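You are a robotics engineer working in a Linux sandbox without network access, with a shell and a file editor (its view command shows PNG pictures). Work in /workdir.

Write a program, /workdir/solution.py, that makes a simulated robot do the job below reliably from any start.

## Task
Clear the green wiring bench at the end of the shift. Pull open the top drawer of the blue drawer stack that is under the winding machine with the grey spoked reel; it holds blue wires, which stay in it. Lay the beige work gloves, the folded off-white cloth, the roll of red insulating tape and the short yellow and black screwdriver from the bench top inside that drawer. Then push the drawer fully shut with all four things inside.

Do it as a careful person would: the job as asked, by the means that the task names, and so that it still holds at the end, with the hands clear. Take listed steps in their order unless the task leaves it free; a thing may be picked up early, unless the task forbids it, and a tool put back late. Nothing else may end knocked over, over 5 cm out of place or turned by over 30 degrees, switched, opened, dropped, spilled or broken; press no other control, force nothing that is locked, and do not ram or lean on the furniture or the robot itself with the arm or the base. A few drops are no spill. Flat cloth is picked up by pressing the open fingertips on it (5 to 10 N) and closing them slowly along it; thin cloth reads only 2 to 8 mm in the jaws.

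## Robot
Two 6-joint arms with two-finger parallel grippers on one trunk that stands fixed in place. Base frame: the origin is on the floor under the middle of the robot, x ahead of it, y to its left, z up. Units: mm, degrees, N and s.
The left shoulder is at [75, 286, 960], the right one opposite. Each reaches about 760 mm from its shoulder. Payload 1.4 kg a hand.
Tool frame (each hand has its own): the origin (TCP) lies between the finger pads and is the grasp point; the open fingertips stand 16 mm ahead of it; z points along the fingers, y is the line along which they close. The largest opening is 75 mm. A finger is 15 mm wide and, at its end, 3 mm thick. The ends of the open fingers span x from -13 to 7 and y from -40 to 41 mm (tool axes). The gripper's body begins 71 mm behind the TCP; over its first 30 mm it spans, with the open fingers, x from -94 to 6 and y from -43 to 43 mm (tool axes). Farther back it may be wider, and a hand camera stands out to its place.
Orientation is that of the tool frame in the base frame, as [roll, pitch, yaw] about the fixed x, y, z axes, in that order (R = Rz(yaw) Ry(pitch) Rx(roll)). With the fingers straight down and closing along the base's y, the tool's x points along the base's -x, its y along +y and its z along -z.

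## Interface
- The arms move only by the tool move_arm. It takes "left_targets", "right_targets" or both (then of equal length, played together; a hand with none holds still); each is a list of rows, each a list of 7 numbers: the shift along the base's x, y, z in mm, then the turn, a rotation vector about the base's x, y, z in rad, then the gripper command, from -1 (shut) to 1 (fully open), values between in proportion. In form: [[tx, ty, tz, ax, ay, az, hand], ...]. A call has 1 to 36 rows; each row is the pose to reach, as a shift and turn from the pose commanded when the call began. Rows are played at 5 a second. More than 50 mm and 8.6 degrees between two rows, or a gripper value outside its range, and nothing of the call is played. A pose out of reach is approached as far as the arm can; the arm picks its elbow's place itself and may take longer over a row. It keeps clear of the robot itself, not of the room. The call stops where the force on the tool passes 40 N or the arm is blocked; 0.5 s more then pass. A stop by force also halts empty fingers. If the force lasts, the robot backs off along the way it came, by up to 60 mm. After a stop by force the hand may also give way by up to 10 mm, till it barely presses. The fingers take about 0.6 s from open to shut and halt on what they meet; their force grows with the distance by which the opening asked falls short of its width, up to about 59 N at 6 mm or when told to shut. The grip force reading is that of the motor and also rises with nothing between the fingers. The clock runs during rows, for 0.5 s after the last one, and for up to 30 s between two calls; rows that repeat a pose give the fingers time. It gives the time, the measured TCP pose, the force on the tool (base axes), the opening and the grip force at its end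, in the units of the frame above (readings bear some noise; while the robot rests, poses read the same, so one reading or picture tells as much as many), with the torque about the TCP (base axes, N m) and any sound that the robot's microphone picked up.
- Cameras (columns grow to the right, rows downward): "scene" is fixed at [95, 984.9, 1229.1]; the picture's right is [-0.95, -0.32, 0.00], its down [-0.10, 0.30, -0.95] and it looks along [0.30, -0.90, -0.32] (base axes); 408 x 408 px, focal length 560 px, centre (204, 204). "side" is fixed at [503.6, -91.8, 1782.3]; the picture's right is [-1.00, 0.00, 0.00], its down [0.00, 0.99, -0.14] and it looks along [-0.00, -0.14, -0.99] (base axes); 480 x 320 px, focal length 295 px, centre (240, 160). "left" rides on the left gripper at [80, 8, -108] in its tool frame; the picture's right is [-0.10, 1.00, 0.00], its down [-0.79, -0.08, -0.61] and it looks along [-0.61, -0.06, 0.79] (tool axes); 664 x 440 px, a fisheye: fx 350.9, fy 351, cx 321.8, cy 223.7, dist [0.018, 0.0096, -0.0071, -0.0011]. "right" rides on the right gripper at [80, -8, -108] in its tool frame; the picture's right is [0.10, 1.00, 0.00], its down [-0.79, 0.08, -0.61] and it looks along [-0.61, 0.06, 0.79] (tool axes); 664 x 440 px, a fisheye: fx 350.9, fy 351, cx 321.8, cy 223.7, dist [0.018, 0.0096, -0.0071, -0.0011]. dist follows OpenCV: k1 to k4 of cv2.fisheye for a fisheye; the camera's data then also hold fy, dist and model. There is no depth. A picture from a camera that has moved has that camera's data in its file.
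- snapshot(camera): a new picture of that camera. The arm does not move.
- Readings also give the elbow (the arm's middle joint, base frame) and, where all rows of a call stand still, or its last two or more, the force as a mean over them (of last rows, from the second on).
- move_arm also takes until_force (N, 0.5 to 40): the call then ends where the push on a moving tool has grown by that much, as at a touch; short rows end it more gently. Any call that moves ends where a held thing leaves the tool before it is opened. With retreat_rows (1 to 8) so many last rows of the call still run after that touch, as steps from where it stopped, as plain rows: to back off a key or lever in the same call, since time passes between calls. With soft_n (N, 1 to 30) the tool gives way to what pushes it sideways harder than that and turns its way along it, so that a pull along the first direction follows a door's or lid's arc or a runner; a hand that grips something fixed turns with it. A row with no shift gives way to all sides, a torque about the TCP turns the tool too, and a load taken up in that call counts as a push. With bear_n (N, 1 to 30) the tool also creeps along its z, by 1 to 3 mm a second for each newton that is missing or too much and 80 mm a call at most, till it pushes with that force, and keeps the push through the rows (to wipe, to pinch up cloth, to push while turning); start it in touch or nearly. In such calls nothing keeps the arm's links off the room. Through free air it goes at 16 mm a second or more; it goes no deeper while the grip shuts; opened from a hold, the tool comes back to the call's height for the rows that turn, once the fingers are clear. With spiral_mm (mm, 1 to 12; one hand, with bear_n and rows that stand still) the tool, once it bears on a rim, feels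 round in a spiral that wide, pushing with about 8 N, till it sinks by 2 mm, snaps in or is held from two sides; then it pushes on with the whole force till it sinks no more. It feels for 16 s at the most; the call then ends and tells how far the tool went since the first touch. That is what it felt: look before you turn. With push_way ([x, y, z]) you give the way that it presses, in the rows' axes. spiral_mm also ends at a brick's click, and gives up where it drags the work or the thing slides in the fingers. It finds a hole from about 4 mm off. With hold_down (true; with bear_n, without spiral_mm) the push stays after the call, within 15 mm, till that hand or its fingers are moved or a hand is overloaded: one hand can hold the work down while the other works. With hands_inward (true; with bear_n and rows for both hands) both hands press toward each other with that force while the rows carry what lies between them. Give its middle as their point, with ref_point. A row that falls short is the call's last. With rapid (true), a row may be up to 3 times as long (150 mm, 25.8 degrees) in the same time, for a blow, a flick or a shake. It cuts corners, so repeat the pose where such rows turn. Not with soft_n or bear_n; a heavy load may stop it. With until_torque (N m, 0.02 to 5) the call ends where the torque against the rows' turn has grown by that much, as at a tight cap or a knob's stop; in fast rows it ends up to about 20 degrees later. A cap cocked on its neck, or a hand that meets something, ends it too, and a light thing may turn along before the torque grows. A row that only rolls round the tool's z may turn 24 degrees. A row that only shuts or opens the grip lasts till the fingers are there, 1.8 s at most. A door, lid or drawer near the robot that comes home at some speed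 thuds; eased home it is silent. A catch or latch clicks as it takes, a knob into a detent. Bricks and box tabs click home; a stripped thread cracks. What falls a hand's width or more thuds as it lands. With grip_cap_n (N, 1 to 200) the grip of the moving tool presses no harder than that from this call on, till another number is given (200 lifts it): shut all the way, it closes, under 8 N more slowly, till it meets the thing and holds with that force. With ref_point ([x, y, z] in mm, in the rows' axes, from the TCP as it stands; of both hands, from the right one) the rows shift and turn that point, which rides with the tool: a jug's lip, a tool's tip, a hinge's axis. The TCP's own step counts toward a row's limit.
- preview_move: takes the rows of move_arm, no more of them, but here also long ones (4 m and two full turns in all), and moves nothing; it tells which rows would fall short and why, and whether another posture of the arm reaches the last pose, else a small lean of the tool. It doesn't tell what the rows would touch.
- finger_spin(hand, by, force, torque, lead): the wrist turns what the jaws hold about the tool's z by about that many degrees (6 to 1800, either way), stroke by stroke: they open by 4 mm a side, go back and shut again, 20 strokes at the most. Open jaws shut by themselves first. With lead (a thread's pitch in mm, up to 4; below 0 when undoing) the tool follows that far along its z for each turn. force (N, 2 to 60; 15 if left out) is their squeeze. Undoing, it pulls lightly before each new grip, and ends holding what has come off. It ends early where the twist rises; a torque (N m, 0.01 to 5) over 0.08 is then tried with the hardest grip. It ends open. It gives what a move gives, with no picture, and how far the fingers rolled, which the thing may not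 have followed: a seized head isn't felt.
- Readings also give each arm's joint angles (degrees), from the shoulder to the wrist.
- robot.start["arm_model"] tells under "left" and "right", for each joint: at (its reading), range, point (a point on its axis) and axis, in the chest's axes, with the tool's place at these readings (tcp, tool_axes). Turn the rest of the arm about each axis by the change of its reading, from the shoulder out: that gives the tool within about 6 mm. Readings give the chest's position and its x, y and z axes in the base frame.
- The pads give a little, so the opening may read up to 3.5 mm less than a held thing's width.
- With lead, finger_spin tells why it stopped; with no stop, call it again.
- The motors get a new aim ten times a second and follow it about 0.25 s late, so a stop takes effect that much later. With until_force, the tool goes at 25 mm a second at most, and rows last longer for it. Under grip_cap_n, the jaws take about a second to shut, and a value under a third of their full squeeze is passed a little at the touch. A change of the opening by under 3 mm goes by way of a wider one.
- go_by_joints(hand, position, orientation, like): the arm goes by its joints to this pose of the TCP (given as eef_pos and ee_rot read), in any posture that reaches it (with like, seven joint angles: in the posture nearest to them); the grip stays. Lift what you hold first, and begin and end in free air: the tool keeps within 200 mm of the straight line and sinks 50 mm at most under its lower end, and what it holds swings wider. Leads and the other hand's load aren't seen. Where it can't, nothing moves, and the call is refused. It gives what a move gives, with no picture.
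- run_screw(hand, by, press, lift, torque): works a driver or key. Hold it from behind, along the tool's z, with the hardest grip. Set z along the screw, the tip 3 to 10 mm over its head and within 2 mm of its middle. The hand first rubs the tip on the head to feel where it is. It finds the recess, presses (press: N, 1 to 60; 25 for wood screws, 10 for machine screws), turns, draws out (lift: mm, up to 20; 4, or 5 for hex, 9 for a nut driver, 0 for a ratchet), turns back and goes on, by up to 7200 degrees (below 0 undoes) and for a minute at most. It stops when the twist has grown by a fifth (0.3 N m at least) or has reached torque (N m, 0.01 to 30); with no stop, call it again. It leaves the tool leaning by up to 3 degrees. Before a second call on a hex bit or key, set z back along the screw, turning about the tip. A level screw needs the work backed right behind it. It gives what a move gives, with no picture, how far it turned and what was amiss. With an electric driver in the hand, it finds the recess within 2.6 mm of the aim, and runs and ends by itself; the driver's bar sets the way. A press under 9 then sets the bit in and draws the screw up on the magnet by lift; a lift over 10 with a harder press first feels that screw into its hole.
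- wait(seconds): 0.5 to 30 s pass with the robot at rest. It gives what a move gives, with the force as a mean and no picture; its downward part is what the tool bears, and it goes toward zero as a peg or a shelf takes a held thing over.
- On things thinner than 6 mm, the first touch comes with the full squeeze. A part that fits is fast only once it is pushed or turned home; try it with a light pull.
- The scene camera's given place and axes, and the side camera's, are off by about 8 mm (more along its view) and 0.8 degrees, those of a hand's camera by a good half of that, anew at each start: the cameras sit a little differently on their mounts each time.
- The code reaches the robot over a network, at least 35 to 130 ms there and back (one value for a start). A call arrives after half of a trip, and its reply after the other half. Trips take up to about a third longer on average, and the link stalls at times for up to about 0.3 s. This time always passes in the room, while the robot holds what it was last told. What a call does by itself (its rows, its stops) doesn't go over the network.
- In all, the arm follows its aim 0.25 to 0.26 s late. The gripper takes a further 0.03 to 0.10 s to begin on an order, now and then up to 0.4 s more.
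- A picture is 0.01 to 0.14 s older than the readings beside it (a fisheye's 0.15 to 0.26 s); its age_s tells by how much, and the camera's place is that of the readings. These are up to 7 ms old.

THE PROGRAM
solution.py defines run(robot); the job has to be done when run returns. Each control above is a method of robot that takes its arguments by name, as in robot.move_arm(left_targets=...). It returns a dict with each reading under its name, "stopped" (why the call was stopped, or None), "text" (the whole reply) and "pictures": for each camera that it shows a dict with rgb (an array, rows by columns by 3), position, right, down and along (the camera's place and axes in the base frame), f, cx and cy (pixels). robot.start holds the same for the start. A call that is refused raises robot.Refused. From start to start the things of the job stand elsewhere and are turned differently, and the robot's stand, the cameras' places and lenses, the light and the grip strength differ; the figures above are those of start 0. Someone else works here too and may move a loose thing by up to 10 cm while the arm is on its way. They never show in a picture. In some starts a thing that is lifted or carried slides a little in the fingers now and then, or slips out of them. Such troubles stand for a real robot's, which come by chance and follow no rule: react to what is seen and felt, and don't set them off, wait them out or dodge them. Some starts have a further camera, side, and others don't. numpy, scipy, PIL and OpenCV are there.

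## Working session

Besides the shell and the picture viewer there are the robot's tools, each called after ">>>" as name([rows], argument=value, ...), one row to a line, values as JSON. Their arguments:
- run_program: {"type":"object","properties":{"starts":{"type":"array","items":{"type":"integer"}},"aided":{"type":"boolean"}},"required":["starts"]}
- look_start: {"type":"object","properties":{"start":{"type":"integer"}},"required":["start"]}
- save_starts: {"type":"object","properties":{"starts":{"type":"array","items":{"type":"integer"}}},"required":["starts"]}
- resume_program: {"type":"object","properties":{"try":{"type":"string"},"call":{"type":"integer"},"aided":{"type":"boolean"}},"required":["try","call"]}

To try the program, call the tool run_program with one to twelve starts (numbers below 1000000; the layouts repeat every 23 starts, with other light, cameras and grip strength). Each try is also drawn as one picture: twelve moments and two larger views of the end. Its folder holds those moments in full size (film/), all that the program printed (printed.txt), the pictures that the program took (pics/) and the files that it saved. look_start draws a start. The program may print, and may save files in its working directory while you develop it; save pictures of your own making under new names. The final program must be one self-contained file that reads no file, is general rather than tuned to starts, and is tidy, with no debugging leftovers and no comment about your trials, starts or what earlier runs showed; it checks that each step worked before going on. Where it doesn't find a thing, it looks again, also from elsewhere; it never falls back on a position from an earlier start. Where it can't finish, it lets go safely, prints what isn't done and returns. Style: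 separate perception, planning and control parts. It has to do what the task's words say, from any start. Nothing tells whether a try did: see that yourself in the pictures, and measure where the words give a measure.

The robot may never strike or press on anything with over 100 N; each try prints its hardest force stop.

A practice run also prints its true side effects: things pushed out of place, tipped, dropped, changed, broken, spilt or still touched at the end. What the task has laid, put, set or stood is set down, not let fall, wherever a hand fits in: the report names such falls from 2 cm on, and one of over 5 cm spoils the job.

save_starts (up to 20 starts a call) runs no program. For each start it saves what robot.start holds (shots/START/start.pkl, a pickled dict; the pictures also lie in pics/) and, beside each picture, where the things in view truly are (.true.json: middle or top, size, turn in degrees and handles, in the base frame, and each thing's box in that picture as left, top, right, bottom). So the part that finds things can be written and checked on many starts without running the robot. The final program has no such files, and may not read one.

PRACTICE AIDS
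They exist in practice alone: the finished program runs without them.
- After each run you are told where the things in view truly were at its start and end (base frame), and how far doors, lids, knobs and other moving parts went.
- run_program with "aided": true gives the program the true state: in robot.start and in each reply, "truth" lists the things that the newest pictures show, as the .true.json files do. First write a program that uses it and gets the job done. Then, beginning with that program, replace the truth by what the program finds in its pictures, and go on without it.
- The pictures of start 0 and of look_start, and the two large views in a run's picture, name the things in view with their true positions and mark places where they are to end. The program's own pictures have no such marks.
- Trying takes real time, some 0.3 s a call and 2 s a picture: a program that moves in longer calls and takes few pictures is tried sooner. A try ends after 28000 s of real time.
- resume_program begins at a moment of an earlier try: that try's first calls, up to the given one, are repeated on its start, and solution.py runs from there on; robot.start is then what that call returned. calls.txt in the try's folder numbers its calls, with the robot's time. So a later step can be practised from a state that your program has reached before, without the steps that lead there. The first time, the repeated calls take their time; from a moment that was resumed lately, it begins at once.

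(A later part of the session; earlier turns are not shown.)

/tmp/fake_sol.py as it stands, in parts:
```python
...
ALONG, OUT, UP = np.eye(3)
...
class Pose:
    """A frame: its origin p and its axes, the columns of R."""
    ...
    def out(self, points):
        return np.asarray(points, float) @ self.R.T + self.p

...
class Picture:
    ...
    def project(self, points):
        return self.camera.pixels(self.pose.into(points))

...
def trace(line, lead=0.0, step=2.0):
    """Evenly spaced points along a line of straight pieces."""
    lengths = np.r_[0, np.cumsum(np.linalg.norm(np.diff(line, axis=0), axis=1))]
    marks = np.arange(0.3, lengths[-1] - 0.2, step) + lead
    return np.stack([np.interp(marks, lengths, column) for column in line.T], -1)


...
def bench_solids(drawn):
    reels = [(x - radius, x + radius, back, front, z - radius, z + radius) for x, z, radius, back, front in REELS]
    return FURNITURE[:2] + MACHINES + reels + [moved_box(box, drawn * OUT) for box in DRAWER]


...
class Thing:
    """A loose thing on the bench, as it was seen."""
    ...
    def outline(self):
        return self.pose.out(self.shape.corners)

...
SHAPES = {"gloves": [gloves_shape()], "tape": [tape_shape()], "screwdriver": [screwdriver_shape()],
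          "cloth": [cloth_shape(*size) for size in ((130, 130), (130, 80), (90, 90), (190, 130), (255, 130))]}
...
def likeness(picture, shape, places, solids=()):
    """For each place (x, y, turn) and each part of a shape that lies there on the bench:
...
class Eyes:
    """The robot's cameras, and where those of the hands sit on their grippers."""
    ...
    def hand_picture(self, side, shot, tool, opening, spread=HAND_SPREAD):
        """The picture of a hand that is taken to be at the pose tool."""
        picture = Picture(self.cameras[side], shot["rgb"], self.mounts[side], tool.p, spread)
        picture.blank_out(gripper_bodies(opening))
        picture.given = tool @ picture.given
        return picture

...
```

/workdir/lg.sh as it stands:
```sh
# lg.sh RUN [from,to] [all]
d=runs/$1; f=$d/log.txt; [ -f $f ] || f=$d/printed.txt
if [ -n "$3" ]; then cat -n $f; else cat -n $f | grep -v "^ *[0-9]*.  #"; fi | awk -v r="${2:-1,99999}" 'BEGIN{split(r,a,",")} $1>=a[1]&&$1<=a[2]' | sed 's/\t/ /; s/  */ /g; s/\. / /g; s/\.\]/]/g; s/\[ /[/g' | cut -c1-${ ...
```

>>> run_program(starts=[94,107,56], aided=true)

```text
start 94: the program ran to its end; ended at 524 s after 285 calls; force stops 0; side effects: none; picture: runs/019_start94/film.png
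truly, at the start (base frame, mm): blue wire drawer middle [745.0, 190.0, 641.0], slid to 0.0 (shut 0.0, open 400.0); work gloves middle [604.0, -67.0, 813.0], turned 90.0 degrees; wiping cloth middle [830.0, -230.0, 803.0], its own corners [[896.0, -296.0, 801.0], [897.0, -290.0, 803.0], [893.0, -290.0, 804.0], [889.0, -294.0, 806.0]], 27% lying open; insulating tape middle [610.0, 212.0, 809.0], turned -60.0 degrees; stubby screwdriver middle [628.0, -319.0, 816.0], turned 124.0 degrees
truly, at the end (base frame, mm): blue wire drawer middle [745.0, 190.0, 641.0], slid to 0.0 (shut 0.0, open 400.0); work gloves middle [895.0, 233.0, 632.0], turned 79.0 degrees; wiping cloth middle [832.0, 182.0, 645.0], its own corners [[874.0, 220.0, 653.0], [879.0, 200.0, 657.0], [870.0, 178.0, 650.0], [852.0, 171.0, 643.0]], 14% lying open; insulating tape middle [834.0, 302.0, 631.0], turned -68.0 degrees; stubby screwdriver middle [829.0, 76.0, 619.0], turned -171.0 degrees
truly, parts that move: blue wire drawer slides from 0 (shut) to 400 (open) mm: 0 at the start, 0 to 378.5 on the way, 0 at the end; lead coiler zero button slides from 0 (shut) to 4 (open) mm: -0 at the start, -0 to -0 on the way, -0 at the end; gland drawer slides from 0 (shut) to 400 (open) mm: 0 at the start, 0 to 0 on the way, 0 at the end; bearing heater power switch turns from 0 (shut) to 90 (open) degrees: 0 at the start, 0 to 0 on the way, 0 at the end; solder drawer slides from 0 (shut) to 400 (open) mm: 0 at the start, 0 to 0 on the way, 0 at the end; bearing heater start button slides from 0 (shut) to 4 (open) mm: -0 at the start, -0 to -0 on the way, -0 at the end; lead coiler crank turns from 0 (shut) to 360 (open) degrees: 0 at the start, 0 to 0 on the way, 0 at the end; terminal crimper power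 switch turns from 0 (shut) to 90 (open) degrees: 0 at the start, 0 to 0 on the way, 0 at the end
the gloves have moved
the gloves have moved
the cloth is out of reach
! #276 507s l n2 d=[-0. -3. -0.] p=[ -2.4  -5.7 699.8] F=[1.  6.9 5.9] o=10.5 g=31  heard:thud
The bench is cleared and the drawer is shut.
clock 524.0 calls 285

start 107: the program ran to its end; ended at 486 s after 270 calls; force stops 0; side effects: none; picture: runs/019_start107/film.png
truly, at the start (base frame, mm): blue wire drawer middle [745.0, 190.0, 641.0], slid to 0.0 (shut 0.0, open 400.0); work gloves middle [604.0, -67.0, 813.0], turned 90.0 degrees; wiping cloth middle [830.0, -230.0, 803.0], its own corners [[896.0, -296.0, 801.0], [897.0, -290.0, 803.0], [893.0, -290.0, 804.0], [889.0, -294.0, 806.0]], 27% lying open; insulating tape middle [642.0, 267.0, 809.0], turned -34.0 degrees; stubby screwdriver middle [655.0, -292.0, 816.0], turned -128.0 degrees
truly, at the end (base frame, mm): blue wire drawer middle [745.0, 190.0, 641.0], slid to 0.0 (shut 0.0, open 400.0); work gloves middle [889.0, 228.0, 632.0], turned 84.0 degrees; wiping cloth middle [842.0, 166.0, 644.0], its own corners [[911.0, 166.0, 663.0], [913.0, 165.0, 664.0], [920.0, 152.0, 663.0], [917.0, 141.0, 661.0]], 20% lying open; insulating tape middle [857.0, 245.0, 650.0], turned 8.0 degrees; stubby screwdriver middle [811.0, 54.0, 621.0], turned -164.0 degrees
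truly, parts that move: blue wire drawer slides from 0 (shut) to 400 (open) mm: 0 at the start, 0 to 375.3 on the way, 0 at the end; lead coiler zero button slides from 0 (shut) to 4 (open) mm: -0 at the start, -0 to -0 on the way, -0 at the end; gland drawer slides from 0 (shut) to 400 (open) mm: 0 at the start, 0 to 0 on the way, 0 at the end; bearing heater power switch turns from 0 (shut) to 90 (open) degrees: 0 at the start, 0 to 0 on the way, 0 at the end; solder drawer slides from 0 (shut) to 400 (open) mm: 0 at the start, 0 to 0 on the way, 0 at the end; bearing heater start button slides from 0 (shut) to 4 (open) mm: -0 at the start, -0 to -0 on the way, -0 at the end; lead coiler crank turns from 0 (shut) to 360 (open) degrees: 0 at the start, 0 to 0 on the way, 0 at the end; terminal crimper power switch turns from 0 (shut) to 90 (open) degrees: 0 at the start, 0 to 0 on the way, 0 at the end
the drawer has not gone along with the hand
the cloth is out of reach
The bench is cleared and the drawer is shut.
clock 486.4 calls 270

start 56: the program ran to its end; ended at 403 s after 219 calls; force stops 0; side effects: none; picture: runs/019_start56/film.png
truly, at the start (base frame, mm): blue wire drawer middle [732.0, -181.0, 641.0], slid to 0.0 (shut 0.0, open 400.0); work gloves middle [450.0, -263.0, 813.0], turned 45.0 degrees; wiping cloth middle [495.0, -538.0, 803.0], its own corners [[494.0, -631.0, 801.0], [499.0, -627.0, 803.0], [496.0, -625.0, 804.0], [491.0, -625.0, 806.0]], 27% lying open; insulating tape middle [667.0, -180.0, 809.0], turned -129.0 degrees; stubby screwdriver middle [295.0, -413.0, 816.0], turned 88.0 degrees; terminal crimper power switch middle [281.0, -634.0, 1030.0], turned to 0.0 degrees (shut 0.0, open 90.0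); terminal crimper ram middle [310.0, -706.0, 925.0], slid to -0.0 (shut 0.0, open 22.0)
truly, at the end (base frame, mm): blue wire drawer middle [732.0, -181.0, 641.0], slid to 0.1 (shut 0.0, open 400.0); work gloves middle [862.0, -246.0, 632.0], turned 32.0 degrees; wiping cloth middle [799.0, -195.0, 634.0], its own corners [[762.0, -253.0, 641.0], [828.0, -133.0, 607.0], [819.0, -263.0, 658.0], [793.0, -207.0, 618.0]], 21% lying open; insulating tape middle [734.0, -219.0, 615.0], turned -111.0 degrees; stubby screwdriver middle [705.0, -319.0, 621.0], turned 135.0 degrees; terminal crimper power switch middle [281.0, -634.0, 1030.0], turned to 0.0 degrees (shut 0.0, open 90.0); terminal crimper crimp button middle [235.0, -687.0, 1035.0], slid to -0.0 (shut 0.0, open 4.0); terminal crimper ram middle [310.0, -706.0, 925.0], slid to -0.0 (shut 0.0, open 22.0); motor wire middle [-59.0, -788.0, 807.0], turned -135.0 degrees; motor wire middle [-37.0, -808.0, 807.0], turned -132.0 degrees; motor wire middle [-16.0, -828.0, 807.0], turned -137.0 degrees; wire tray middle [-28.0, -820.0, 807.0], turned -135.0 degrees; motor wire middle [5.0, -853.0, 807.0], turned -138.0 degrees
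truly, parts that move: blue wire drawer slides from 0 (shut) to 400 (open) mm: 0 at the start, 0 to 366.1 on the way, 0.1 at the end; terminal crimper power switch turns from 0 (shut) to 90 (open) degrees: 0 at the start, 0 to 0 on the way, 0 at the end; terminal crimper ram slides from 0 (shut) to 22 (open) mm: -0 at the start, -0 to -0 on the way, -0 at the end; gland drawer slides from 0 (shut) to 400 (open) mm: 0 at the start, 0 to 0 on the way, 0 at the end; lead coiler zero button slides from 0 (shut) to 4 (open) mm: -0 at the start, -0 to -0 on the way, -0 at the end; bearing heater power switch turns from 0 (shut) to 90 (open) degrees: 0 at the start, 0 to 0 on the way, 0 at the end; bearing heater start button slides from 0 (shut) to 4 (open) mm: -0 at the start, -0 to -0 on the way, -0 at the end; lead coiler crank turns from 0 (shut) to 360 (open) degrees: 0 at the start, 0 to 0 on the way, 0 at the end
the screwdriver has moved
The bench is cleared and the drawer is shut.
clock 403.1 calls 219
```

```bash
cd /workdir; sh lg.sh 019_start94 1,90 all 190 | tail -75; echo; sh lg.sh 019_start107 1,90 "" 190
```

```text
 16 grip handle 11.5
 17 #12 54s l n22 d=[1.6 280.2 -4.2] p=[-8.3 256 700.7] F=[0.1 -3.1 0.1] o=11.8 g=32 
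 18 #13 55s l n2 d=[0.2 26 -0.1] p=[-8.5 285.3 700.7] F=[-0 -5.7 0.1] o=11.8 g=31 
 19 #14 56s l n2 d=[-0.2 -26 0.1] p=[-6.1 281.5 700.1] F=[-1.3 5.7 6.9] o=11.8 g=32 
 20 #15 58s l n3 d=[0 0 0] p=[-6.5 281.4 700.5] F=[-0.9 0.2 -0.3] o=34.6 g=0 
 21 #16 59s l n4 d=[1.3 8.8 55.7] p=[0.8 289 752.2] F=[-1.3 -3.7 -3.1] o=34.6 g=0 
 22 look 2 #17 l at [6 286 756] fits [112 116] d [0.2 -0.7 0.6] [4.3 -0.7 3.3] sum [1.6 -1.4 1.9] [5.4 -2.8 3.8] drawn 278.6 278.3
 23 -- search_drawer wires #17
 24 #18 65s l n16 d=[-3.1 -130.2 126.1] p=[-2.1 160.4 880.2] F=[1 4.2 -1.3] o=34.6 g=0 
 25 #19 66s l n2 d=[0 0 0] p=[-1.9 160.7 880.1] F=[0.8 4.1 -0.5] o=74.8 g=0 
 26 look 3 #20 l at [-2 158 884] fits [193 99] d [0.6 -0.1 -0.4] [-2.4 -2.8 3.3] sum [2.2 -0.7 1.2] [-0.1 -2.4 4.3] drawn 277.7 278.3
 27 in drawer wires 8912 [-133 148 68 180] (-79 -113 t0) (-79 -142 t0) (80 -113 t0) (-79 -174 t0) (83 -145 t0) (83 -173 t0) (-78 -203 t0) (80 -205 t0)
 28 -- slide_drawer 380 #20
 29 plan_slide 0.2 s134 [203 192 786] [17 69 113 36 -3 17]
 30 plan_slide 0.3 s47 [-203 192 786] [44 51 83 51 -7 43]
 31 #21 70s l n8 d=[203.3 -60.1 -23.2] p=[199.6 102.9 857.1] F=[-0.5 -0.2 -0.1] o=74.8 g=0 
 32 look 4 #22 l at [196 103 858] fits [213 0] d [-0.4 0.2 0 ] [-5 -2.1 0.3] sum [1.5 0.7 1.5] [-3.4 -0.2 0.4] drawn 277.7 278.3
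 33 #23 73s l n7 d=[6.7 -14 -77.9] p=[207.1 83.5 784.1] F=[-0.1 0.1 1.9] o=74.8 g=0 
 34 #24 73s l n1 d=[-0.8 5.4 -4.9] p=[207.5 87.8 778.9] F=[0.2 -0.5 0.7] o=74.8 g=0 
 35 look 5 #25 l at [204 87 779] fits [116 0] d [-0.2 0.1 -0.1] [-0.1 -0.5 1.2] sum [1.4 0.8 1.5] [-3.4 -0.7 0.1] drawn 277.7 278.3
 36 #26 77s l n7 d=[-1.1 -7.3 -49.2] p=[206.2 85.9 726.1] F=[-1.8 3.9 2.7] o=74.8 g=0 
 37 #27 78s l n1 d=[0.2 -5.5 3.6] p=[206.5 78.6 729.4] F=[0 3.7 2.6] o=74.8 g=0 
 38 #28 79s l n1 d=[-0.1 1.9 0.3] p=[207 78.9 727.9] F=[1.2 -1.8 -0.5] o=74.8 g=0 
 39 #29 83s l n5 d=[0 0 0] p=[221.1 79.3 728.4] F=[1.8 -0 -0.1] o=3.8 g=32 
 40 grip wall 3.8
 41 #30 86s l n8 d=[0.1 103.8 -0.5] p=[222.1 148.8 729.5] F=[2.9 -6.6 -0.6] o=3.8 g=32 
 42 #31 87s l n2 d=[0 35.6 -0.2] p=[222.7 184.9 729.7] F=[3.3 -7.6 -3.2] o=3.8 g=32 
 43 #32 88s l n2 d=[-0 -35.6 0.2] p=[222.1 181.1 728.5] F=[3.3 5.2 2.2] o=3.8 g=33 
 44 #33 89s l n3 d=[0 0 0] p=[209.3 184.1 727.9] F=[0.3 2.1 0.9] o=34.9 g=0 
 45 #34 90s l n1 d=[12.8 -2.9 0.6] p=[216 182.7 728.6] F=[-1.6 2.6 1.7] o=34.9 g=0 
 46 #35 91s l n4 d=[-3.4 11.5 55.1] p=[215.1 190.2 779.5] F=[0.9 -3.9 -2.7] o=34.9 g=0 
 47 look 6 #36 l at [211 188 778] fits [112 0] d [-0.1 0.2 -0.1] [-1 -0.1 -2.5] sum [1.2 1.2 1.4] [-4.5 -2.2 -1.4] drawn 378.0 378.5
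 48 -- search_drawer wires #36
 49 #37 95s l n8 d=[-130.7 34.6 162.5] p=[87 229.4 941.3] F=[0.9 -1.4 -2.1] o=34.9 g=0 
 50 #38 96s l n2 d=[0 0 0] p=[86.6 229.2 941.7] F=[0.3 -0.6 -1.5] o=74.8 g=0 
 51 look 7 #39 l at [87 227 945] fits [250 35] d [-0.5 -0.2 -0 ] [0.1 -1.8 -1.1] sum [1.7 0.1 1.4] [0.4 -1.8 3.6] drawn 377.5 378.5
 52 in drawer wires 8144 [-128 152 164 276] (83 -146 t0) (83 -174 t0) (80 -112 t0) (80 -204 t0) (-79 -142 t0) (-79 -174 t0) (-79 -114 t0) (-78 -204 t0)
 53 -- search_bench gloves #39
 54 #40 100s l n9 d=[-68.3 -203.3 20.3] p=[17.6 27 964.8] F=[1.4 7.1 -3.3] o=74.8 g=0 
 55 look 8 #41 l at [19 26 958] fits [477 0] d [-0.2 0.1 -0.1] [-0.2 -1.1 -4.7] sum [1.5 0.3 1.2] [1.5 -0.9 -6.5] drawn 377.5 378.5
 56 sight gloves (-258 -80 -2) e(-1 -7 -2) cloth (-427 -297 -2) e(-7 2 -2) tape (24 -77 0) e(2 2 0) 
 57 #42 107s l n12 d=[-343.4 79.7 73.6] p=[-323.7 105.5 1041.6] F=[2.1 1.8 -0.4] o=74.8 g=0 
 58 look 9 #43 l at [-318 101 1033] fits [428 0] d [-0.1 -0.9 -0.1] [3.6 -2.2 -4.5] sum [1.8 -1.6 1 ] [5.2 -4.2 -9 ] drawn 377.5 378.5
 59 sight screwdriver (-526 -109 34) e(1 1 -2) 
 60 == gloves #43 106.8
 61 plan_gloves 0.7 s92 [50 132 814] [-24 76 127 9 14 69]
 62 plan_gloves 6.5 s27 [6 138 797] [64 35 75 -3 -20 -50]
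 63 #44 115s l n30 d=[139.1 36.2 34.4] p=[-189.9 138.2 1070.6] F=[-3.7 -1.8 1.1] o=74.8 g=0 
 64 look 10 #45 l at [-186 134 1066] fits [386 17] d [-0 -0.5 -0.3] [2.4 -1.8 -2.6] sum [1 -1.3 0.8] [4.1 -4.4 -5.1] drawn 376.6 378.5
 65 sight gloves (-262 -70 2) e(-5 3 2) 
 66 plan_gloves 0.8 s90 [60 139 809] [-22 77 139 -10 12 73]
 67 plan_gloves 9.5 s13 [15 139 798] [66 32 67 5 -24 -48]
 68 #46 119s l n11 d=[-56.5 -93.2 -242.3] p=[-246.6 47.3 834 ] F=[2.3 0.9 2.9] o=74.8 g=0 
 69 #47 121s l n2 d=[0 0 0] p=[-246.5 47.3 833.5] F=[1.7 1.6 2.1] o=61.9 g=0 
 70 look 11 #48 l at [-245 42 826] fits [213 0] d [-0.1 -0.3 -0.7] [1 -1.1 1.1] sum [0.9 -1 -0.2] [1.5 -5.7 -8 ] drawn 376.6 378.5
 71 still False
 72 the gloves have moved
 73 #49 122s l n3 d=[0 0 0] p=[-246.4 47.3 833.5] F=[1.7 1.7 2.2] o=75.0 g=0 
 74 #50 124s l n2 d=[1.1 40.3 19.5] p=[-243.7 87.2 843.1] F=[-1.4 -1.4 -5.6] o=75.0 g=0 
 75 == gloves #50 123.6
 76 plan_gloves 0.8 s90 [60 139 809] [-22 77 139 -10 12 73]
 77 plan_gloves 9.5 s13 [15 139 798] [66 32 67 5 -24 -48]
 78 #51 127s l n11 d=[57.2 61.4 233.2] p=[-187.7 147.7 1079.7] F=[1.2 -0.3 -3.8] o=75.0 g=0 
 79 look 12 #52 l at [-184 143 1075] fits [384 18] d [-0.2 -0.1 -0.3] [2.1 -1.7 -2.4] sum [0.8 -1.1 0.7] [3.9 -4.7 -4.9] drawn 376.9 378.5
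 80 sight gloves (-261 -69 2) e(-4 4 2) 
 81 plan_gloves 0.8 s90 [60 139 809] [-22 77 139 -10 12 73]
 82 plan_gloves 9.4 s13 [15 139 798] [66 33 67 5 -24 -48]
 83 #53 131s l n11 d=[-58 -102.5 -251.4] p=[-246 46.8 836.8] F=[1.4 1.1 3.2] o=75.0 g=0 
 84 #54 132s l n2 d=[0 0 0] p=[-245.5 46 835.7] F=[1.2 0.9 2 ] o=61.9 g=0 
 85 look 13 #55 l at [-244 40 828] fits [220 0] d [-0.2 -0.2 -0.6] [0.3 -1.3 1.1] sum [0.9 -1 -0.1] [1 -6.2 -7.9] drawn 376.9 378.5
 86 still False
 87 the gloves have moved
 88 #56 134s l n3 d=[0 0 0] p=[-245.2 46.3 835.8] F=[2.8 2.4 2.9] o=75.0 g=0 
 89 #57 136s l n2 d=[1.3 40.6 19.6] p=[-241.2 85 842.8] F=[-3.3 -2.7 -2.7] o=75.0 g=0 
 90 == gloves #57 135.5

 1 base [-192.9 529.9 0 ] -90.0 [-190 531 0]
 2 -- open_drawer #0
 3 plan_pull 12.1 s175 [0 286 739] [-43 70 136 18 5 47]
 4 plan_pull 13.6 s53 [-55 285 733] [68 44 90 13 4 -23]
 8 look 0 #4 l at [1 30 747] fits [384 174] d [0.8 -2.2 -0.2] [4.1 -0.9 -1.1] sum [0.8 -2.2 -0.2] [4.1 -0.9 -1.1] drawn 0.0 0.0
 11 look 1 #7 l at [3 34 741] fits [373 178] d [0 -0.1 0.1] [2.9 -0.6 0.3] sum [0.8 -2.3 -0 ] [7 -1.5 -0.9] drawn 0.0 0.0
 15 grip handle 11.7
 21 look 2 #16 l at [5 283 757] fits [91 119] d [0.2 -0.7 0.5] [3.3 -2.8 3.1] sum [0.5 -2.7 -0.2] [9.4 -6 5.2] drawn 276.2 276.7
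 22 -- search_drawer wires #16
 25 look 3 #19 l at [1 158 884] fits [193 106] d [0.4 -0.4 -0.2] [0.4 -2.6 3 ] sum [1.5 -2.3 -0.8] [6.3 -2.4 3.2] drawn 275.9 276.7
 26 in drawer wires 8656 [-132 148 68 176] (-79 -114 t0) (-79 -143 t0) (80 -113 t0) (83 -145 t0) (-79 -174 t0) (83 -174 t0) (-78 -204 t0) (80 -205 t0)
 27 -- slide_drawer 380 #19
 28 plan_slide 0.2 s134 [203 194 786] [18 69 114 36 -3 18]
 29 plan_slide 0.3 s45 [-203 194 786] [45 51 83 51 -7 45]
 31 look 4 #21 l at [195 104 857] fits [219 0] d [-0.5 -0.1 0.1] [-5.7 -2.9 -1.7] sum [1.5 -1.3 -0.4] [-0.2 0 -2 ] drawn 275.9 276.7
 34 look 5 #24 l at [207 86 780] fits [114 0] d [-0.2 -0 -0 ] [2.4 0.1 1.7] sum [1.4 -1.3 -0.4] [2.1 0.3 -1.5] drawn 275.9 276.7
 38 grip wall 0.0
 44 look 6 #33 l at [200 189 779] fits [96 0] d [0 0.3 0.1] [-0.3 -0.8 -2.1] sum [1.4 -0.9 -0.3] [1.9 -1.3 -2.5] drawn 383.7 276.7
 45 -- search_drawer wires #33
 48 look 7 #36 l at [86 230 939] fits [261 0] d [-0.8 -0.5 0.2] [-1.3 -2.1 -4.7] sum [0.8 -1.7 -0.6] [2.8 -0.2 -3.5] drawn 383.7 276.7
 49 in drawer wires 9024 [-128 148 64 176] (80 -113 t0) (83 -145 t0) (83 -174 t0) (80 -205 t0) (-79 -114 t0) (-79 -143 t0) (-79 -174 t0) (-78 -204 t0)
 50 the drawer has not gone along with the hand
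 51 -- slide_drawer 380 #36
 52 plan_slide 0.2 s132 [203 194 786] [18 69 114 36 -3 18]
 53 plan_slide 0.3 s45 [-203 194 786] [45 51 83 51 -7 45]
 55 look 8 #38 l at [195 99 861] fits [221 0] d [-0.3 0.1 0.2] [-5.3 -2.6 -1.4] sum [1.4 -1.1 -0.3] [-0.8 -0.1 -2.3] drawn 275.9 276.7
 58 look 9 #41 l at [205 87 781] fits [115 0] d [-0.3 -0.1 -0 ] [1.8 0.3 2.5] sum [1.2 -1.3 -0.4] [0.9 0.4 -0.5] drawn 275.9 276.7
 63 grip wall 3.7
 70 look 10 #52 l at [210 189 778] fits [106 0] d [0.2 0.3 0.1] [0 -0.4 -2.4] sum [1.5 -0.9 -0.3] [1.2 -0.5 -2 ] drawn 375.5 375.3
 71 -- search_drawer wires #52
 74 look 11 #55 l at [90 226 944] fits [275 32] d [-0.4 -0.2 -0 ] [2.8 -1.2 -1.3] sum [1 -1.5 -0.8] [6.5 0.6 -1.1] drawn 373.1 375.3
 75 in drawer wires 8016 [-128 152 160 272] (83 -145 t0) (83 -173 t0) (80 -112 t0) (80 -205 t0) (-79 -142 t0) (-79 -174 t0) (-79 -113 t0) (-78 -203 t0)
 76 -- search_bench gloves #55
 78 look 12 #57 l at [24 28 961] fits [475 0] d [-0.2 -0.1 0.1] [3.7 -0.2 -3.7] sum [0.8 -2 0.3] [8.1 -0.1 -6 ] drawn 373.1 375.3
 79 sight gloves (-258 -79 -1) e(-1 -6 -1) cloth (-427 -298 -1) e(-7 1 -1) tape (78 -109 0) e(1 2 0) 
 81 look 13 #59 l at [-319 99 1032] fits [409 0] d [-0.5 -1.1 0.1] [5.1 -0.5 -4.5] sum [-0.7 -3.1 0.7] [8 -3.9 -10.9] drawn 373.1 375.3
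 82 sight screwdriver (-461 -136 136) e(4 1 -7) 
 83 == gloves #59 129.2
 84 plan_gloves 0.7 s97 [54 132 814] [-21 78 130 8 12 72]
 85 plan_gloves 8.2 s17 [9 138 798] [65 33 70 2 -22 -49]
 87 look 14 #61 l at [-182 138 1065] fits [382 16] d [-0.1 -0.2 0.4] [4.1 0.6 -2.8] sum [-0.6 -2.7 0.8] [6.9 -2.2 -2.3] drawn 371.7 375.3
 88 sight gloves (-261 -69 3) e(-4 4 3) 
 89 plan_gloves 0.8 s66 [51 132 813] [-26 74 126 12 20 67]
```

View /workdir/runs/019_start94/film.png

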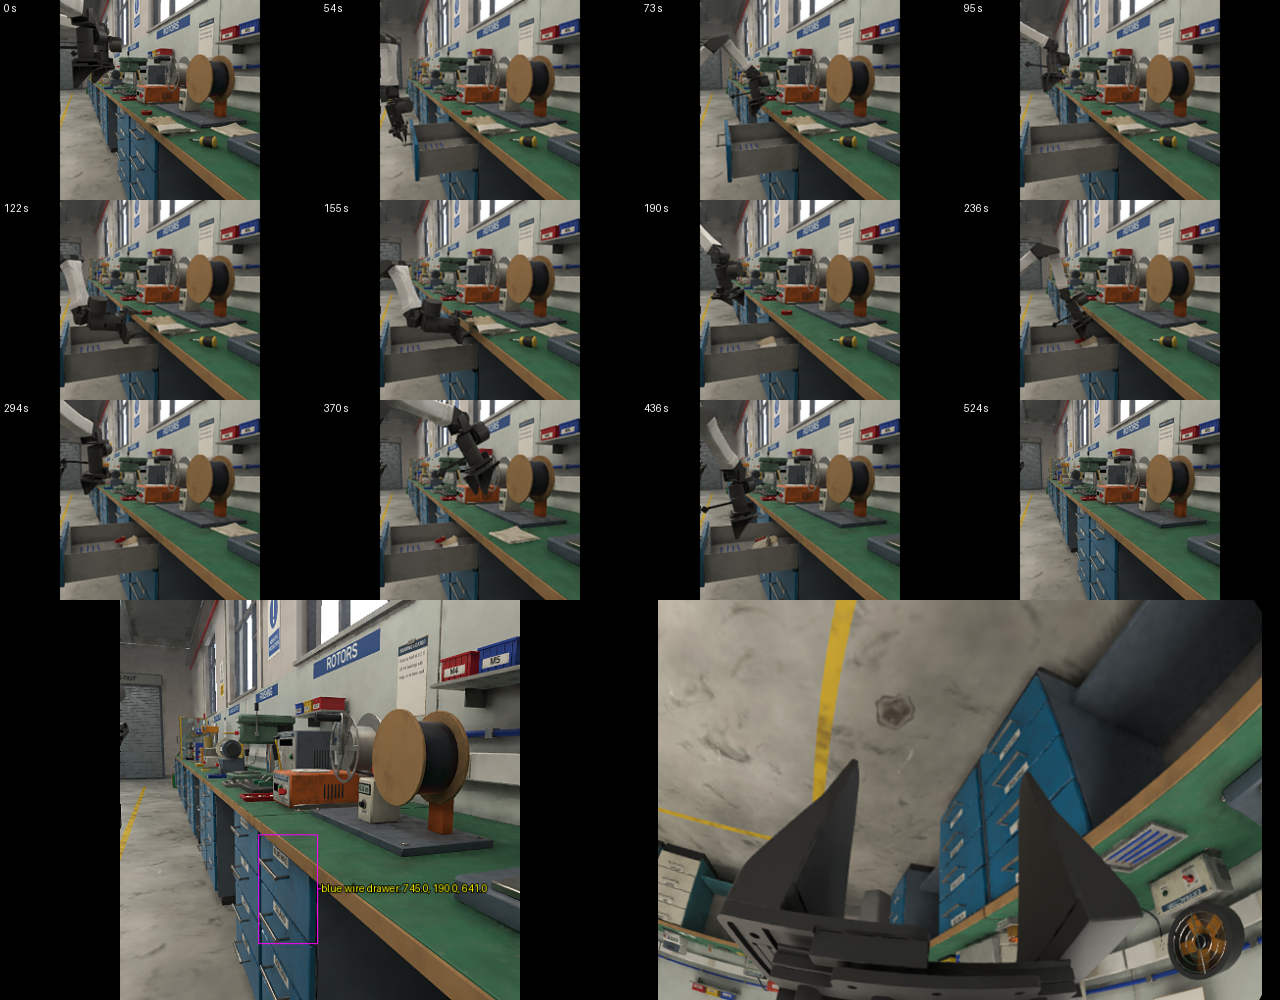

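```bash
cd /workdir; sh lg.sh 019_start107 31,70 all 150 | grep -v "plan_\|in drawer"; sh lg.sh 019_start94 90,112 all 150;  cat t30.py | head -40; ls v | head -50
```

```text
 31 look 4 #21 l at [195 104 857] fits [219 0] d [-0.5 -0.1 0.1] [-5.7 -2.9 -1.7] sum [1.5 -1.3 -0.4] [-0.2 0 -2 ] drawn 275.9 276.7
 32 #22 70s l n7 d=[7.6 -15.2 -77.5] p=[203.5 82.4 784 ] F=[-1.1 2.9 2.3] o=74.8 g=0 
 33 #23 71s l n1 d=[-0.2 6.2 -2.7] p=[204.6 85.8 781.4] F=[0.7 -3.4 0.4] o=74.8 g=0 
 34 look 5 #24 l at [207 86 780] fits [114 0] d [-0.2 -0 -0 ] [2.4 0.1 1.7] sum [1.4 -1.3 -0.4] [2.1 0.3 -1.5] drawn 275.9 276.7
 35 #25 74s l n7 d=[-3.7 -6.3 -50.3] p=[201.9 86 728.9] F=[0.5 4.8 2.1] o=74.8 g=0 
 36 #26 75s l n1 d=[-1 -6.4 2.2] p=[201.1 78.8 731 ] F=[-0.3 1.1 0.6] o=74.8 g=0 
 37 #27 79s l n5 d=[0 0 0] p=[205.2 76.2 731 ] F=[0.3 2.5 1.1] o=0.0 g=16 
 38 grip wall 0.0
 39 #28 81s l n8 d=[-0.2 105 -0.6] p=[198.3 183.3 724.9] F=[0.8 -5.1 -3.6] o=0.0 g=16 
 40 #29 82s l n1 d=[-0 1.2 -0 ] p=[198.9 184.9 724.9] F=[-0 -2.9 -2.6] o=0.0 g=16 
 41 #30 83s l n1 d=[0 -1.2 0 ] p=[198.9 184.9 724.9] F=[0.1 -2.3 -0.8] o=0.0 g=17 
 42 #31 84s l n3 d=[0 0 0] p=[196 184.5 725.1] F=[-0.3 -1.7 -2.2] o=35.0 g=0 
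 43 #32 86s l n4 d=[-0 9.5 56 ] p=[197.7 190.6 781.3] F=[-0 -3.8 -2.4] o=35.0 g=0 
 44 look 6 #33 l at [200 189 779] fits [96 0] d [0 0.3 0.1] [-0.3 -0.8 -2.1] sum [1.4 -0.9 -0.3] [1.9 -1.3 -2.5] drawn 383.7 276.7
 45 -- search_drawer wires #33
 46 #34 90s l n7 d=[-117.1 35.2 164.1] p=[83.2 230.6 942.7] F=[0.3 -0.3 -3.5] o=35.0 g=0 
 47 #35 91s l n2 d=[0 0 0] p=[83.1 230.2 942.8] F=[0.1 0.2 -1.4] o=75.0 g=0 
 48 look 7 #36 l at [86 230 939] fits [261 0] d [-0.8 -0.5 0.2] [-1.3 -2.1 -4.7] sum [0.8 -1.7 -0.6] [2.8 -0.2 -3.5] drawn 383.7 276.7
 50 the drawer has not gone along with the hand
 51 -- slide_drawer 380 #36
 54 #37 94s l n7 d=[115.5 -130.2 -85 ] p=[195.9 99.4 863.4] F=[-1.9 4.6 0.7] o=75.0 g=0 
 55 look 8 #38 l at [195 99 861] fits [221 0] d [-0.3 0.1 0.2] [-5.3 -2.6 -1.4] sum [1.4 -1.1 -0.3] [-0.8 -0.1 -2.3] drawn 275.9 276.7
 56 #39 96s l n7 d=[8 -10.8 -82.2] p=[205.4 84 785.3] F=[-3.1 6.8 2 ] o=75.0 g=0 
 57 #40 97s l n1 d=[-1.5 4.6 -4.1] p=[204.4 86.8 781.6] F=[0.5 -1.3 2 ] o=75.0 g=0 
 58 look 9 #41 l at [205 87 781] fits [115 0] d [-0.3 -0.1 -0 ] [1.8 0.3 2.5] sum [1.2 -1.3 -0.4] [0.9 0.4 -0.5] drawn 275.9 276.7
 59 #42 100s l n7 d=[-2.2 -7.4 -51.5] p=[203.2 85.2 727.6] F=[-1.5 6 1.9] o=75.0 g=0 
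 60 #43 100s l n1 d=[-1 -5.8 2.5] p=[202.3 76.1 729.8] F=[-1 5 2] o=75.0 g=0 
 61 #44 101s l n1 d=[-0.1 3.3 0.3] p=[203 77 729.8] F=[1.9 -5.5 -0.3] o=75.0 g=0 
 62 #45 105s l n5 d=[0 0 0] p=[215.1 79.7 728.2] F=[1.2 0.7 0.3] o=3.7 g=31 
 63 grip wall 3.7
 64 #46 108s l n8 d=[-0.3 104.7 -0.6] p=[216.8 147.9 729.4] F=[2 -7.9 -0.1] o=3.7 g=31 
 65 #47 109s l n2 d=[-0.1 36.3 -0.2] p=[217.3 183.4 729.3] F=[2.7 -7.3 -0.1] o=3.7 g=32 
 66 #48 110s l n2 d=[0.1 -36.3 0.2] p=[215.3 179.9 728.3] F=[3.2 4.4 0.6] o=3.7 g=31 
 67 #49 111s l n3 d=[0 0 0] p=[203 185.2 728 ] F=[0.5 2.4 0.6] o=34.8 g=0 
 68 #50 112s l n1 d=[12.3 -5.3 0.3] p=[210.6 179 728.2] F=[-1.8 0.3 1.3] o=34.8 g=0 
 69 #51 113s l n4 d=[-2.9 11.4 55.8] p=[209.3 189.2 780.3] F=[0.2 -2.5 -2.3] o=34.8 g=0 
 70 look 10 #52 l at [210 189 778] fits [106 0] d [0.2 0.3 0.1] [0 -0.4 -2.4] sum [1.5 -0.9 -0.3] [1.2 -0.5 -2 ] drawn 375.5 375.3
 90 == gloves #57 135.5
 91 plan_gloves 0.8 s90 [60 139 809] [-22 77 139 -10 12 73]
 92 plan_gloves 9.4 s13 [15 139 798] [66 33 67 5 -24 -48]
 93 #58 139s l n11 d=[55.4 64.9 233.6] p=[-186.5 150.2 1080.2] F=[0.6 0.5 -2.5] o=75.0 g=0 
 94 look 14 #59 l at [-181 146 1075] fits [358 18] d [-0.2 -0.2 -0.2] [3.9 -0.7 -2.4] sum [0.9 -1.2 0.7] [5.8 -3.7 -5.1] drawn 377.0 378.5
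 95 sight gloves (-260 -70 2) e(-3 3 2) 
 96 plan_gloves 0.8 s91 [60 139 809] [-22 77 139 -10 12 73]
 97 plan_gloves 9.4 s13 [15 139 798] [66 32 67 5 -24 -48]
 98 #60 143s l n11 d=[-58.6 -104.8 -252 ] p=[-248.2 48 838.8] F=[5.5 4 5.5] o=75.0 g=0 
 99 #61 145s l n2 d=[0 0 0] p=[-247.6 47.5 838.7] F=[2 2.1 3 ] o=61.9 g=0 
 100 look 15 #62 l at [-246 41 831] fits [227 0] d [-0.1 -0.2 -0.7] [0.2 -1.3 0.7] sum [0.9 -1 -0.2] [1.2 -6.4 -8.2] drawn 377.0 378.5
 101 still True
 102 #63 146s l n1 d=[2.3 -0.8 -11.3] p=[-245.4 46.9 827.2] F=[2.5 2.7 2.5] o=61.9 g=0 
 103 #64 147s l n4 d=[-0.6 -27.8 -3.6] p=[-245.3 19.2 825.1] F=[4.7 3.5 2.8] o=61.9 g=0 
 104 #65 148s l n2 d=[-0.3 -3.4 -1.1] p=[-245.4 15.4 823.7] F=[5.3 5.2 3.6] o=61.9 g=0 
 105 #66 149s l n2 d=[-0.3 -3.5 -0.7] p=[-245.6 11.8 822.5] F=[3.2 3.3 3 ] o=61.9 g=0 
 106 #67 150s l n2 d=[-0.3 -3.5 -0.3] p=[-246.5 8.4 822 ] F=[5.7 5.4 3.9] o=61.9 g=0 
 107 #68 151s l n2 d=[0.2 -3.5 -0.3] p=[-245.2 5.3 822.1] F=[3.1 3.6 3.9] o=61.9 g=0 
 108 #69 152s l n2 d=[-0.5 -3.5 -0.5] p=[-245.9 1.4 821.2] F=[4.6 3.7 3.1] o=61.9 g=0 
 109 #70 153s l n2 d=[-0.2 -3.5 -0.3] p=[-246.7 0.2 821.2] F=[6 6.4 3.6] o=61.9 g=0 
 110 #71 154s l n2 d=[0.2 -3.5 -0.4] p=[-246.9 -0.2 821.1] F=[5.2 8.5 3.7] o=61.9 g=0 
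 111 press 5.4 [-244.5 -6.2 812.6] aim [-243.8 -11.4 812 ]
 112 #72 155s l n1 d=[0.1 5.5 -0 ] p=[-247.2 0.2 821.5] F=[-0.8 2.4 2 ] o=61.9 g=0 
# replay the looks of old runs through the new filter
import sys,pickle,re,types
exec(open('/tmp/fake_sol.py').read())
for run in sys.argv[1:]:
    rec=pickle.load(open(f'runs/{run}/rec.pkl','rb')); st=pickle.load(open(f'runs/{run}/start.pkl','rb'))
    L=open(f'runs/{run}/log.txt').read(); m=re.search(r'base \[(.*?)\] (\S+)',L)
    base=level_pose(np.array(m[1].split(),float),np.radians(float(m[2])))
    robot=types.SimpleNamespace(start=st); eyes=Eyes(robot); hands={s:Hand(robot,s,base,st) for s in SIDES}; print(run); S=[]
    for m in re.finditer(r'look (\d+) #\d+ (.) at \[.*?\] fits \[(.*?)\] d \[(.*?)\] \[(.*?)\] sum \[(.*?)\] \[(.*?)\]',L):
        r=rec[int(m[1])]; f=np.array(m[3].split(),int); d=np.r_[np.radians(np.array(m[4].split(),float)),np.array(m[5].split(),float)]
        e=np.r_[np.radians(np.array(m[6].split(),float)),np.array(m[7].split(),float)]
        pre=e-d; h=hands[r['cam']]; h.read=Pose(r['tool'][0]-pre[3:],turn(-pre[:3])@r['tool'][1])
        if not np.abs(pre).max()>1e-2+0.11: h.rest=np.zeros(6)
        h.doubt=min(r['doubt']+0.2,1.0); fresh=h.doubt==1
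        p=eyes.hand_picture(h.side,r['pic'],h.pose,r['opening'],h.spread)
        move,fits=align([p],borders_of(bench_bodies(r['drawn'])),bench_solids(r['drawn']),(0,5*(r['drawn']>0),0))
        if fits.sum()>=20: h.mend(p.error,fits.sum()>130 and not r['held'])
        E=h.error(h.read); S.append((f.sum(),fits.sum()))
        if abs(fits.sum()-f.sum())>.12*f.sum()+5 or np.abs((E-e)[3:]).max()>6 or np.abs(p.error[3:]).max()>10 or np.abs(p.error[:3]).max()>.03:
            print(' ',m[1],h.side[0],'F' if fresh else ' ',r['held'] or '',h.pose.p.round(),'fits',f.sum(),fits.sum(),'innov',np.degrees(p.error[:3]),p.error[3:],'vs old',np.degrees((E-e)[:3]),(E-e)[3:])
    print('  n',len(S),np.sum(S,0),[np.degrees(h.arm.zeros) for h in hands.values()])
a.png
b.png
w94.png
w94b.png
wall.png
```

```bash
cd /workdir; cat > t38.py <<'E'
import sys,pickle,re,types
exec(open('/tmp/fake_sol.py').read())
def load(run):
    rec=pickle.load(open(f'runs/{run}/rec.pkl','rb')); st=pickle.load(open(f'runs/{run}/start.pkl','rb'))
    eyes=Eyes(types.SimpleNamespace(start=st))
    def pic(i):
        r=rec[i]; p=eyes.hand_picture(r['cam'],r['pic'],Pose(*r['tool']),r['opening']); p.error=r['error']; return p,r
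    return pic
def draw(img,p,line,col):
    uv=p.project(trace(np.array(line,float),step=6))
    for u,v in uv[np.isfinite(uv).all(1)]: cv2.circle(img,(int(u*2),int(v*2)),1,col,-1)
if __name__=='__main__':
    pic=load('019_start94'); out=[]
    for i in (4,7):
        p,r=pic(i); img=cv2.resize(r['pic']['rgb'],None,fx=2,fy=2); d=r['drawn']
        for s in (-1,1):
            draw(img,p,[[s*217,-20,718],[s*217,d-50,718]],(255,0,0))
            draw(img,p,[[s*203,-20,737],[s*203,d-50,737]],(255,255,0))
            draw(img,p,[[s*215,-20,605],[s*215,d-50,605]],(0,255,255))
        draw(img,p,[[-215,d-53,605],[215,d-53,605]],(0,255,255))
        out.append(img[:700])
    cv2.imwrite('v/wall2.png',np.vstack(out)[...,::-1])
E
python t38.py
```

```text
(no output)
```

View /workdir/v/wall2.png

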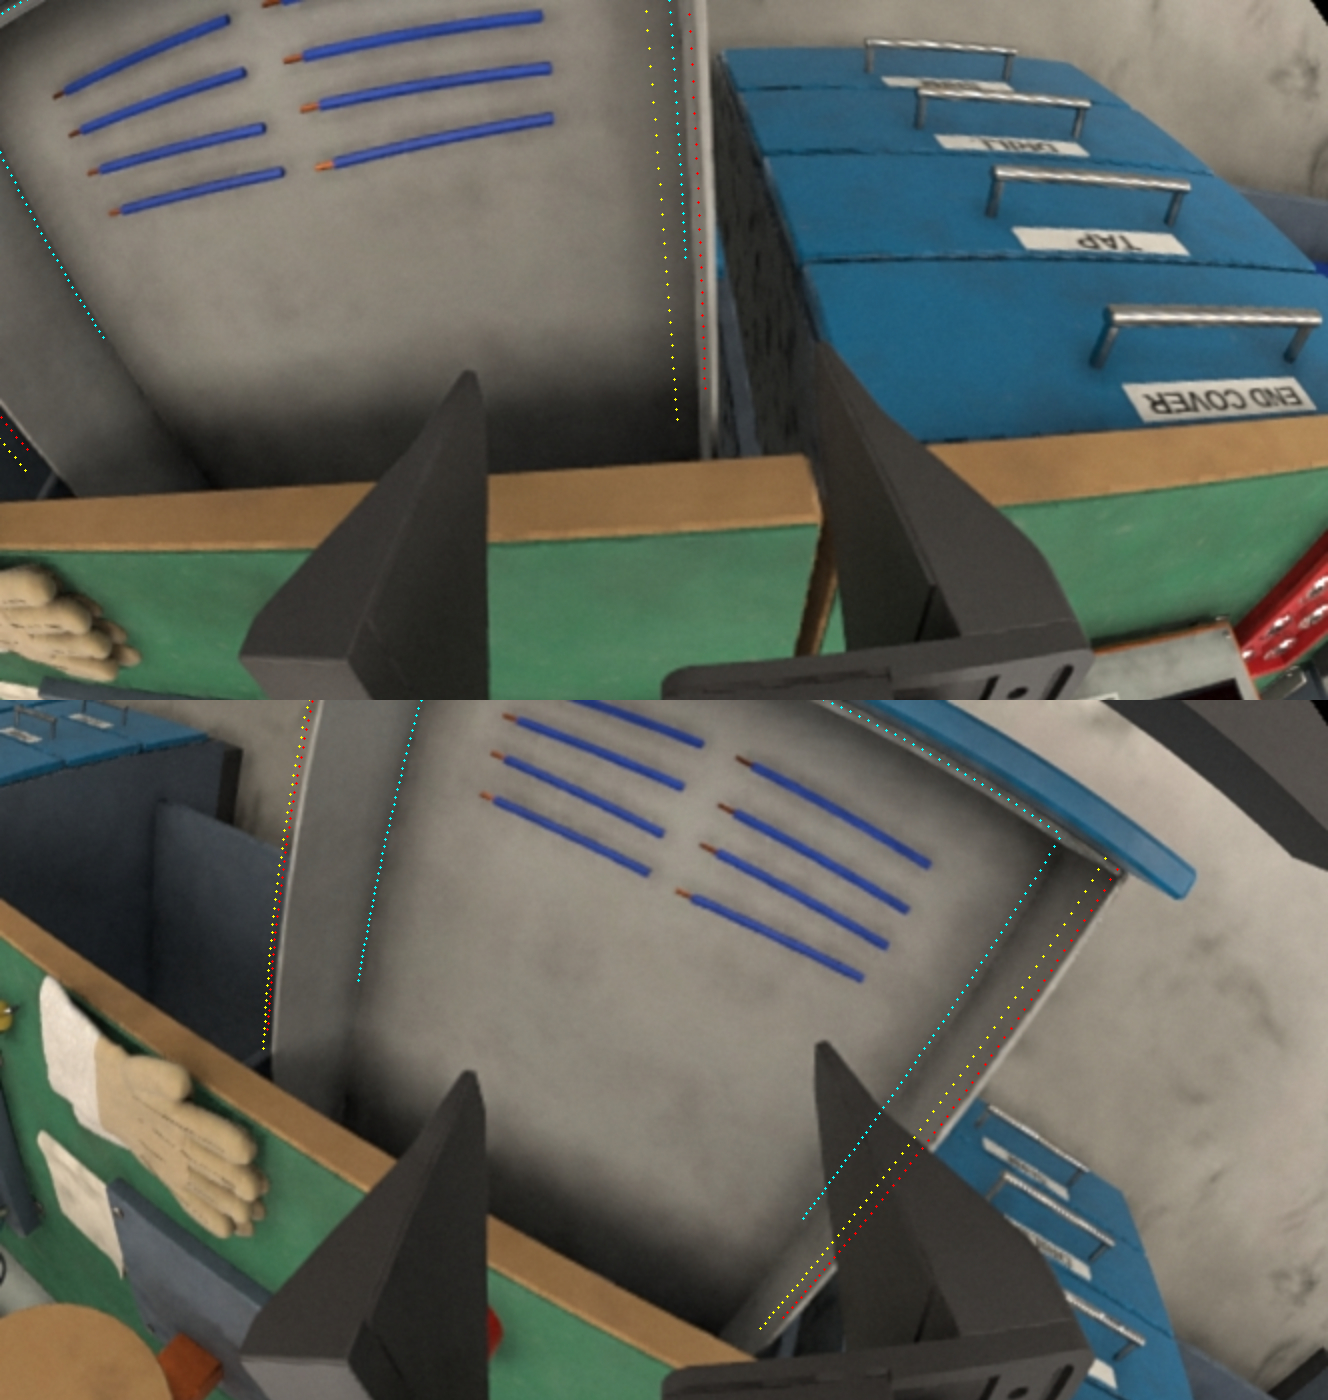

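```bash
cd /workdir; cat > t39.py <<'E'
exec(open('t38.py').read().split("if __name__")[0])
out=[]
for run,i in (('019_start94',7),('019_start56',3)):
    p,r=load(run)(i); img=cv2.resize(r['pic']['rgb'],None,fx=2,fy=2); d=r['drawn']
    for s in (-1,1):
        draw(img,p,[[s*220,-20,713],[s*220,d-50,713]],(255,0,0))
        draw(img,p,[[s*218,-20,605],[s*218,d-50,605]],(0,255,255))
    draw(img,p,[[-218,d-56,605],[218,d-56,605]],(0,255,255))
    out.append(img[:640])
cv2.imwrite('v/wall2.png',np.vstack(out)[...,::-1])
pic=load('019_start94'); out=[]
for i in (11,15):
    p,r=pic(i); img=cv2.resize(r['pic']['rgb'],None,fx=2,fy=2); th=Thing(Pose(*r['things']['gloves']),SHAPES['gloves'][0])
    draw(img,p,np.vstack([th.outline,th.outline[:1]])+19*UP,(255,0,0))
    offsets=np.arange(-110,111,10); shown,right=likeness(p,th.shape,th.place+np.outer(offsets,ALONG),bench_solids(r['drawn']))
    np.set_printoptions(precision=2); print(np.sum(right-.5*shown,1)); print(shown[11],right[11]); k=np.argmax(np.sum(right-.5*shown,1)); print(offsets[k],shown[k],right[k])
    out.append(cv2.resize(img,None,fx=.6,fy=.6,interpolation=cv2.INTER_AREA))
cv2.imwrite('v/a.png',np.hstack(out)[...,::-1])
E
python t39.py
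```

```text
[ 0.21  0.25  0.38  0.39  0.47  0.5   0.53  0.53  0.41  0.44  0.36  0.34  0.24  0.27  0.21  0.21  0.21  0.12  0.11  0.18  0.08 -0.   -0.03]
[0.82 1.   0.82] [0.47 0.49 0.7 ]
-50 [1.   0.72 1.  ] [0.41 0.6  0.87]
[0.17 0.21 0.32 0.42 0.46 0.46 0.44 0.45 0.38 0.47 0.36 0.32 0.29 0.24 0.24 0.22 0.21 0.2  0.15 0.17 0.04 0.08 0.02]
[0.79 1.   0.79] [0.42 0.52 0.67]
-20 [0.93 0.9  0.89] [0.43 0.61 0.78]
```

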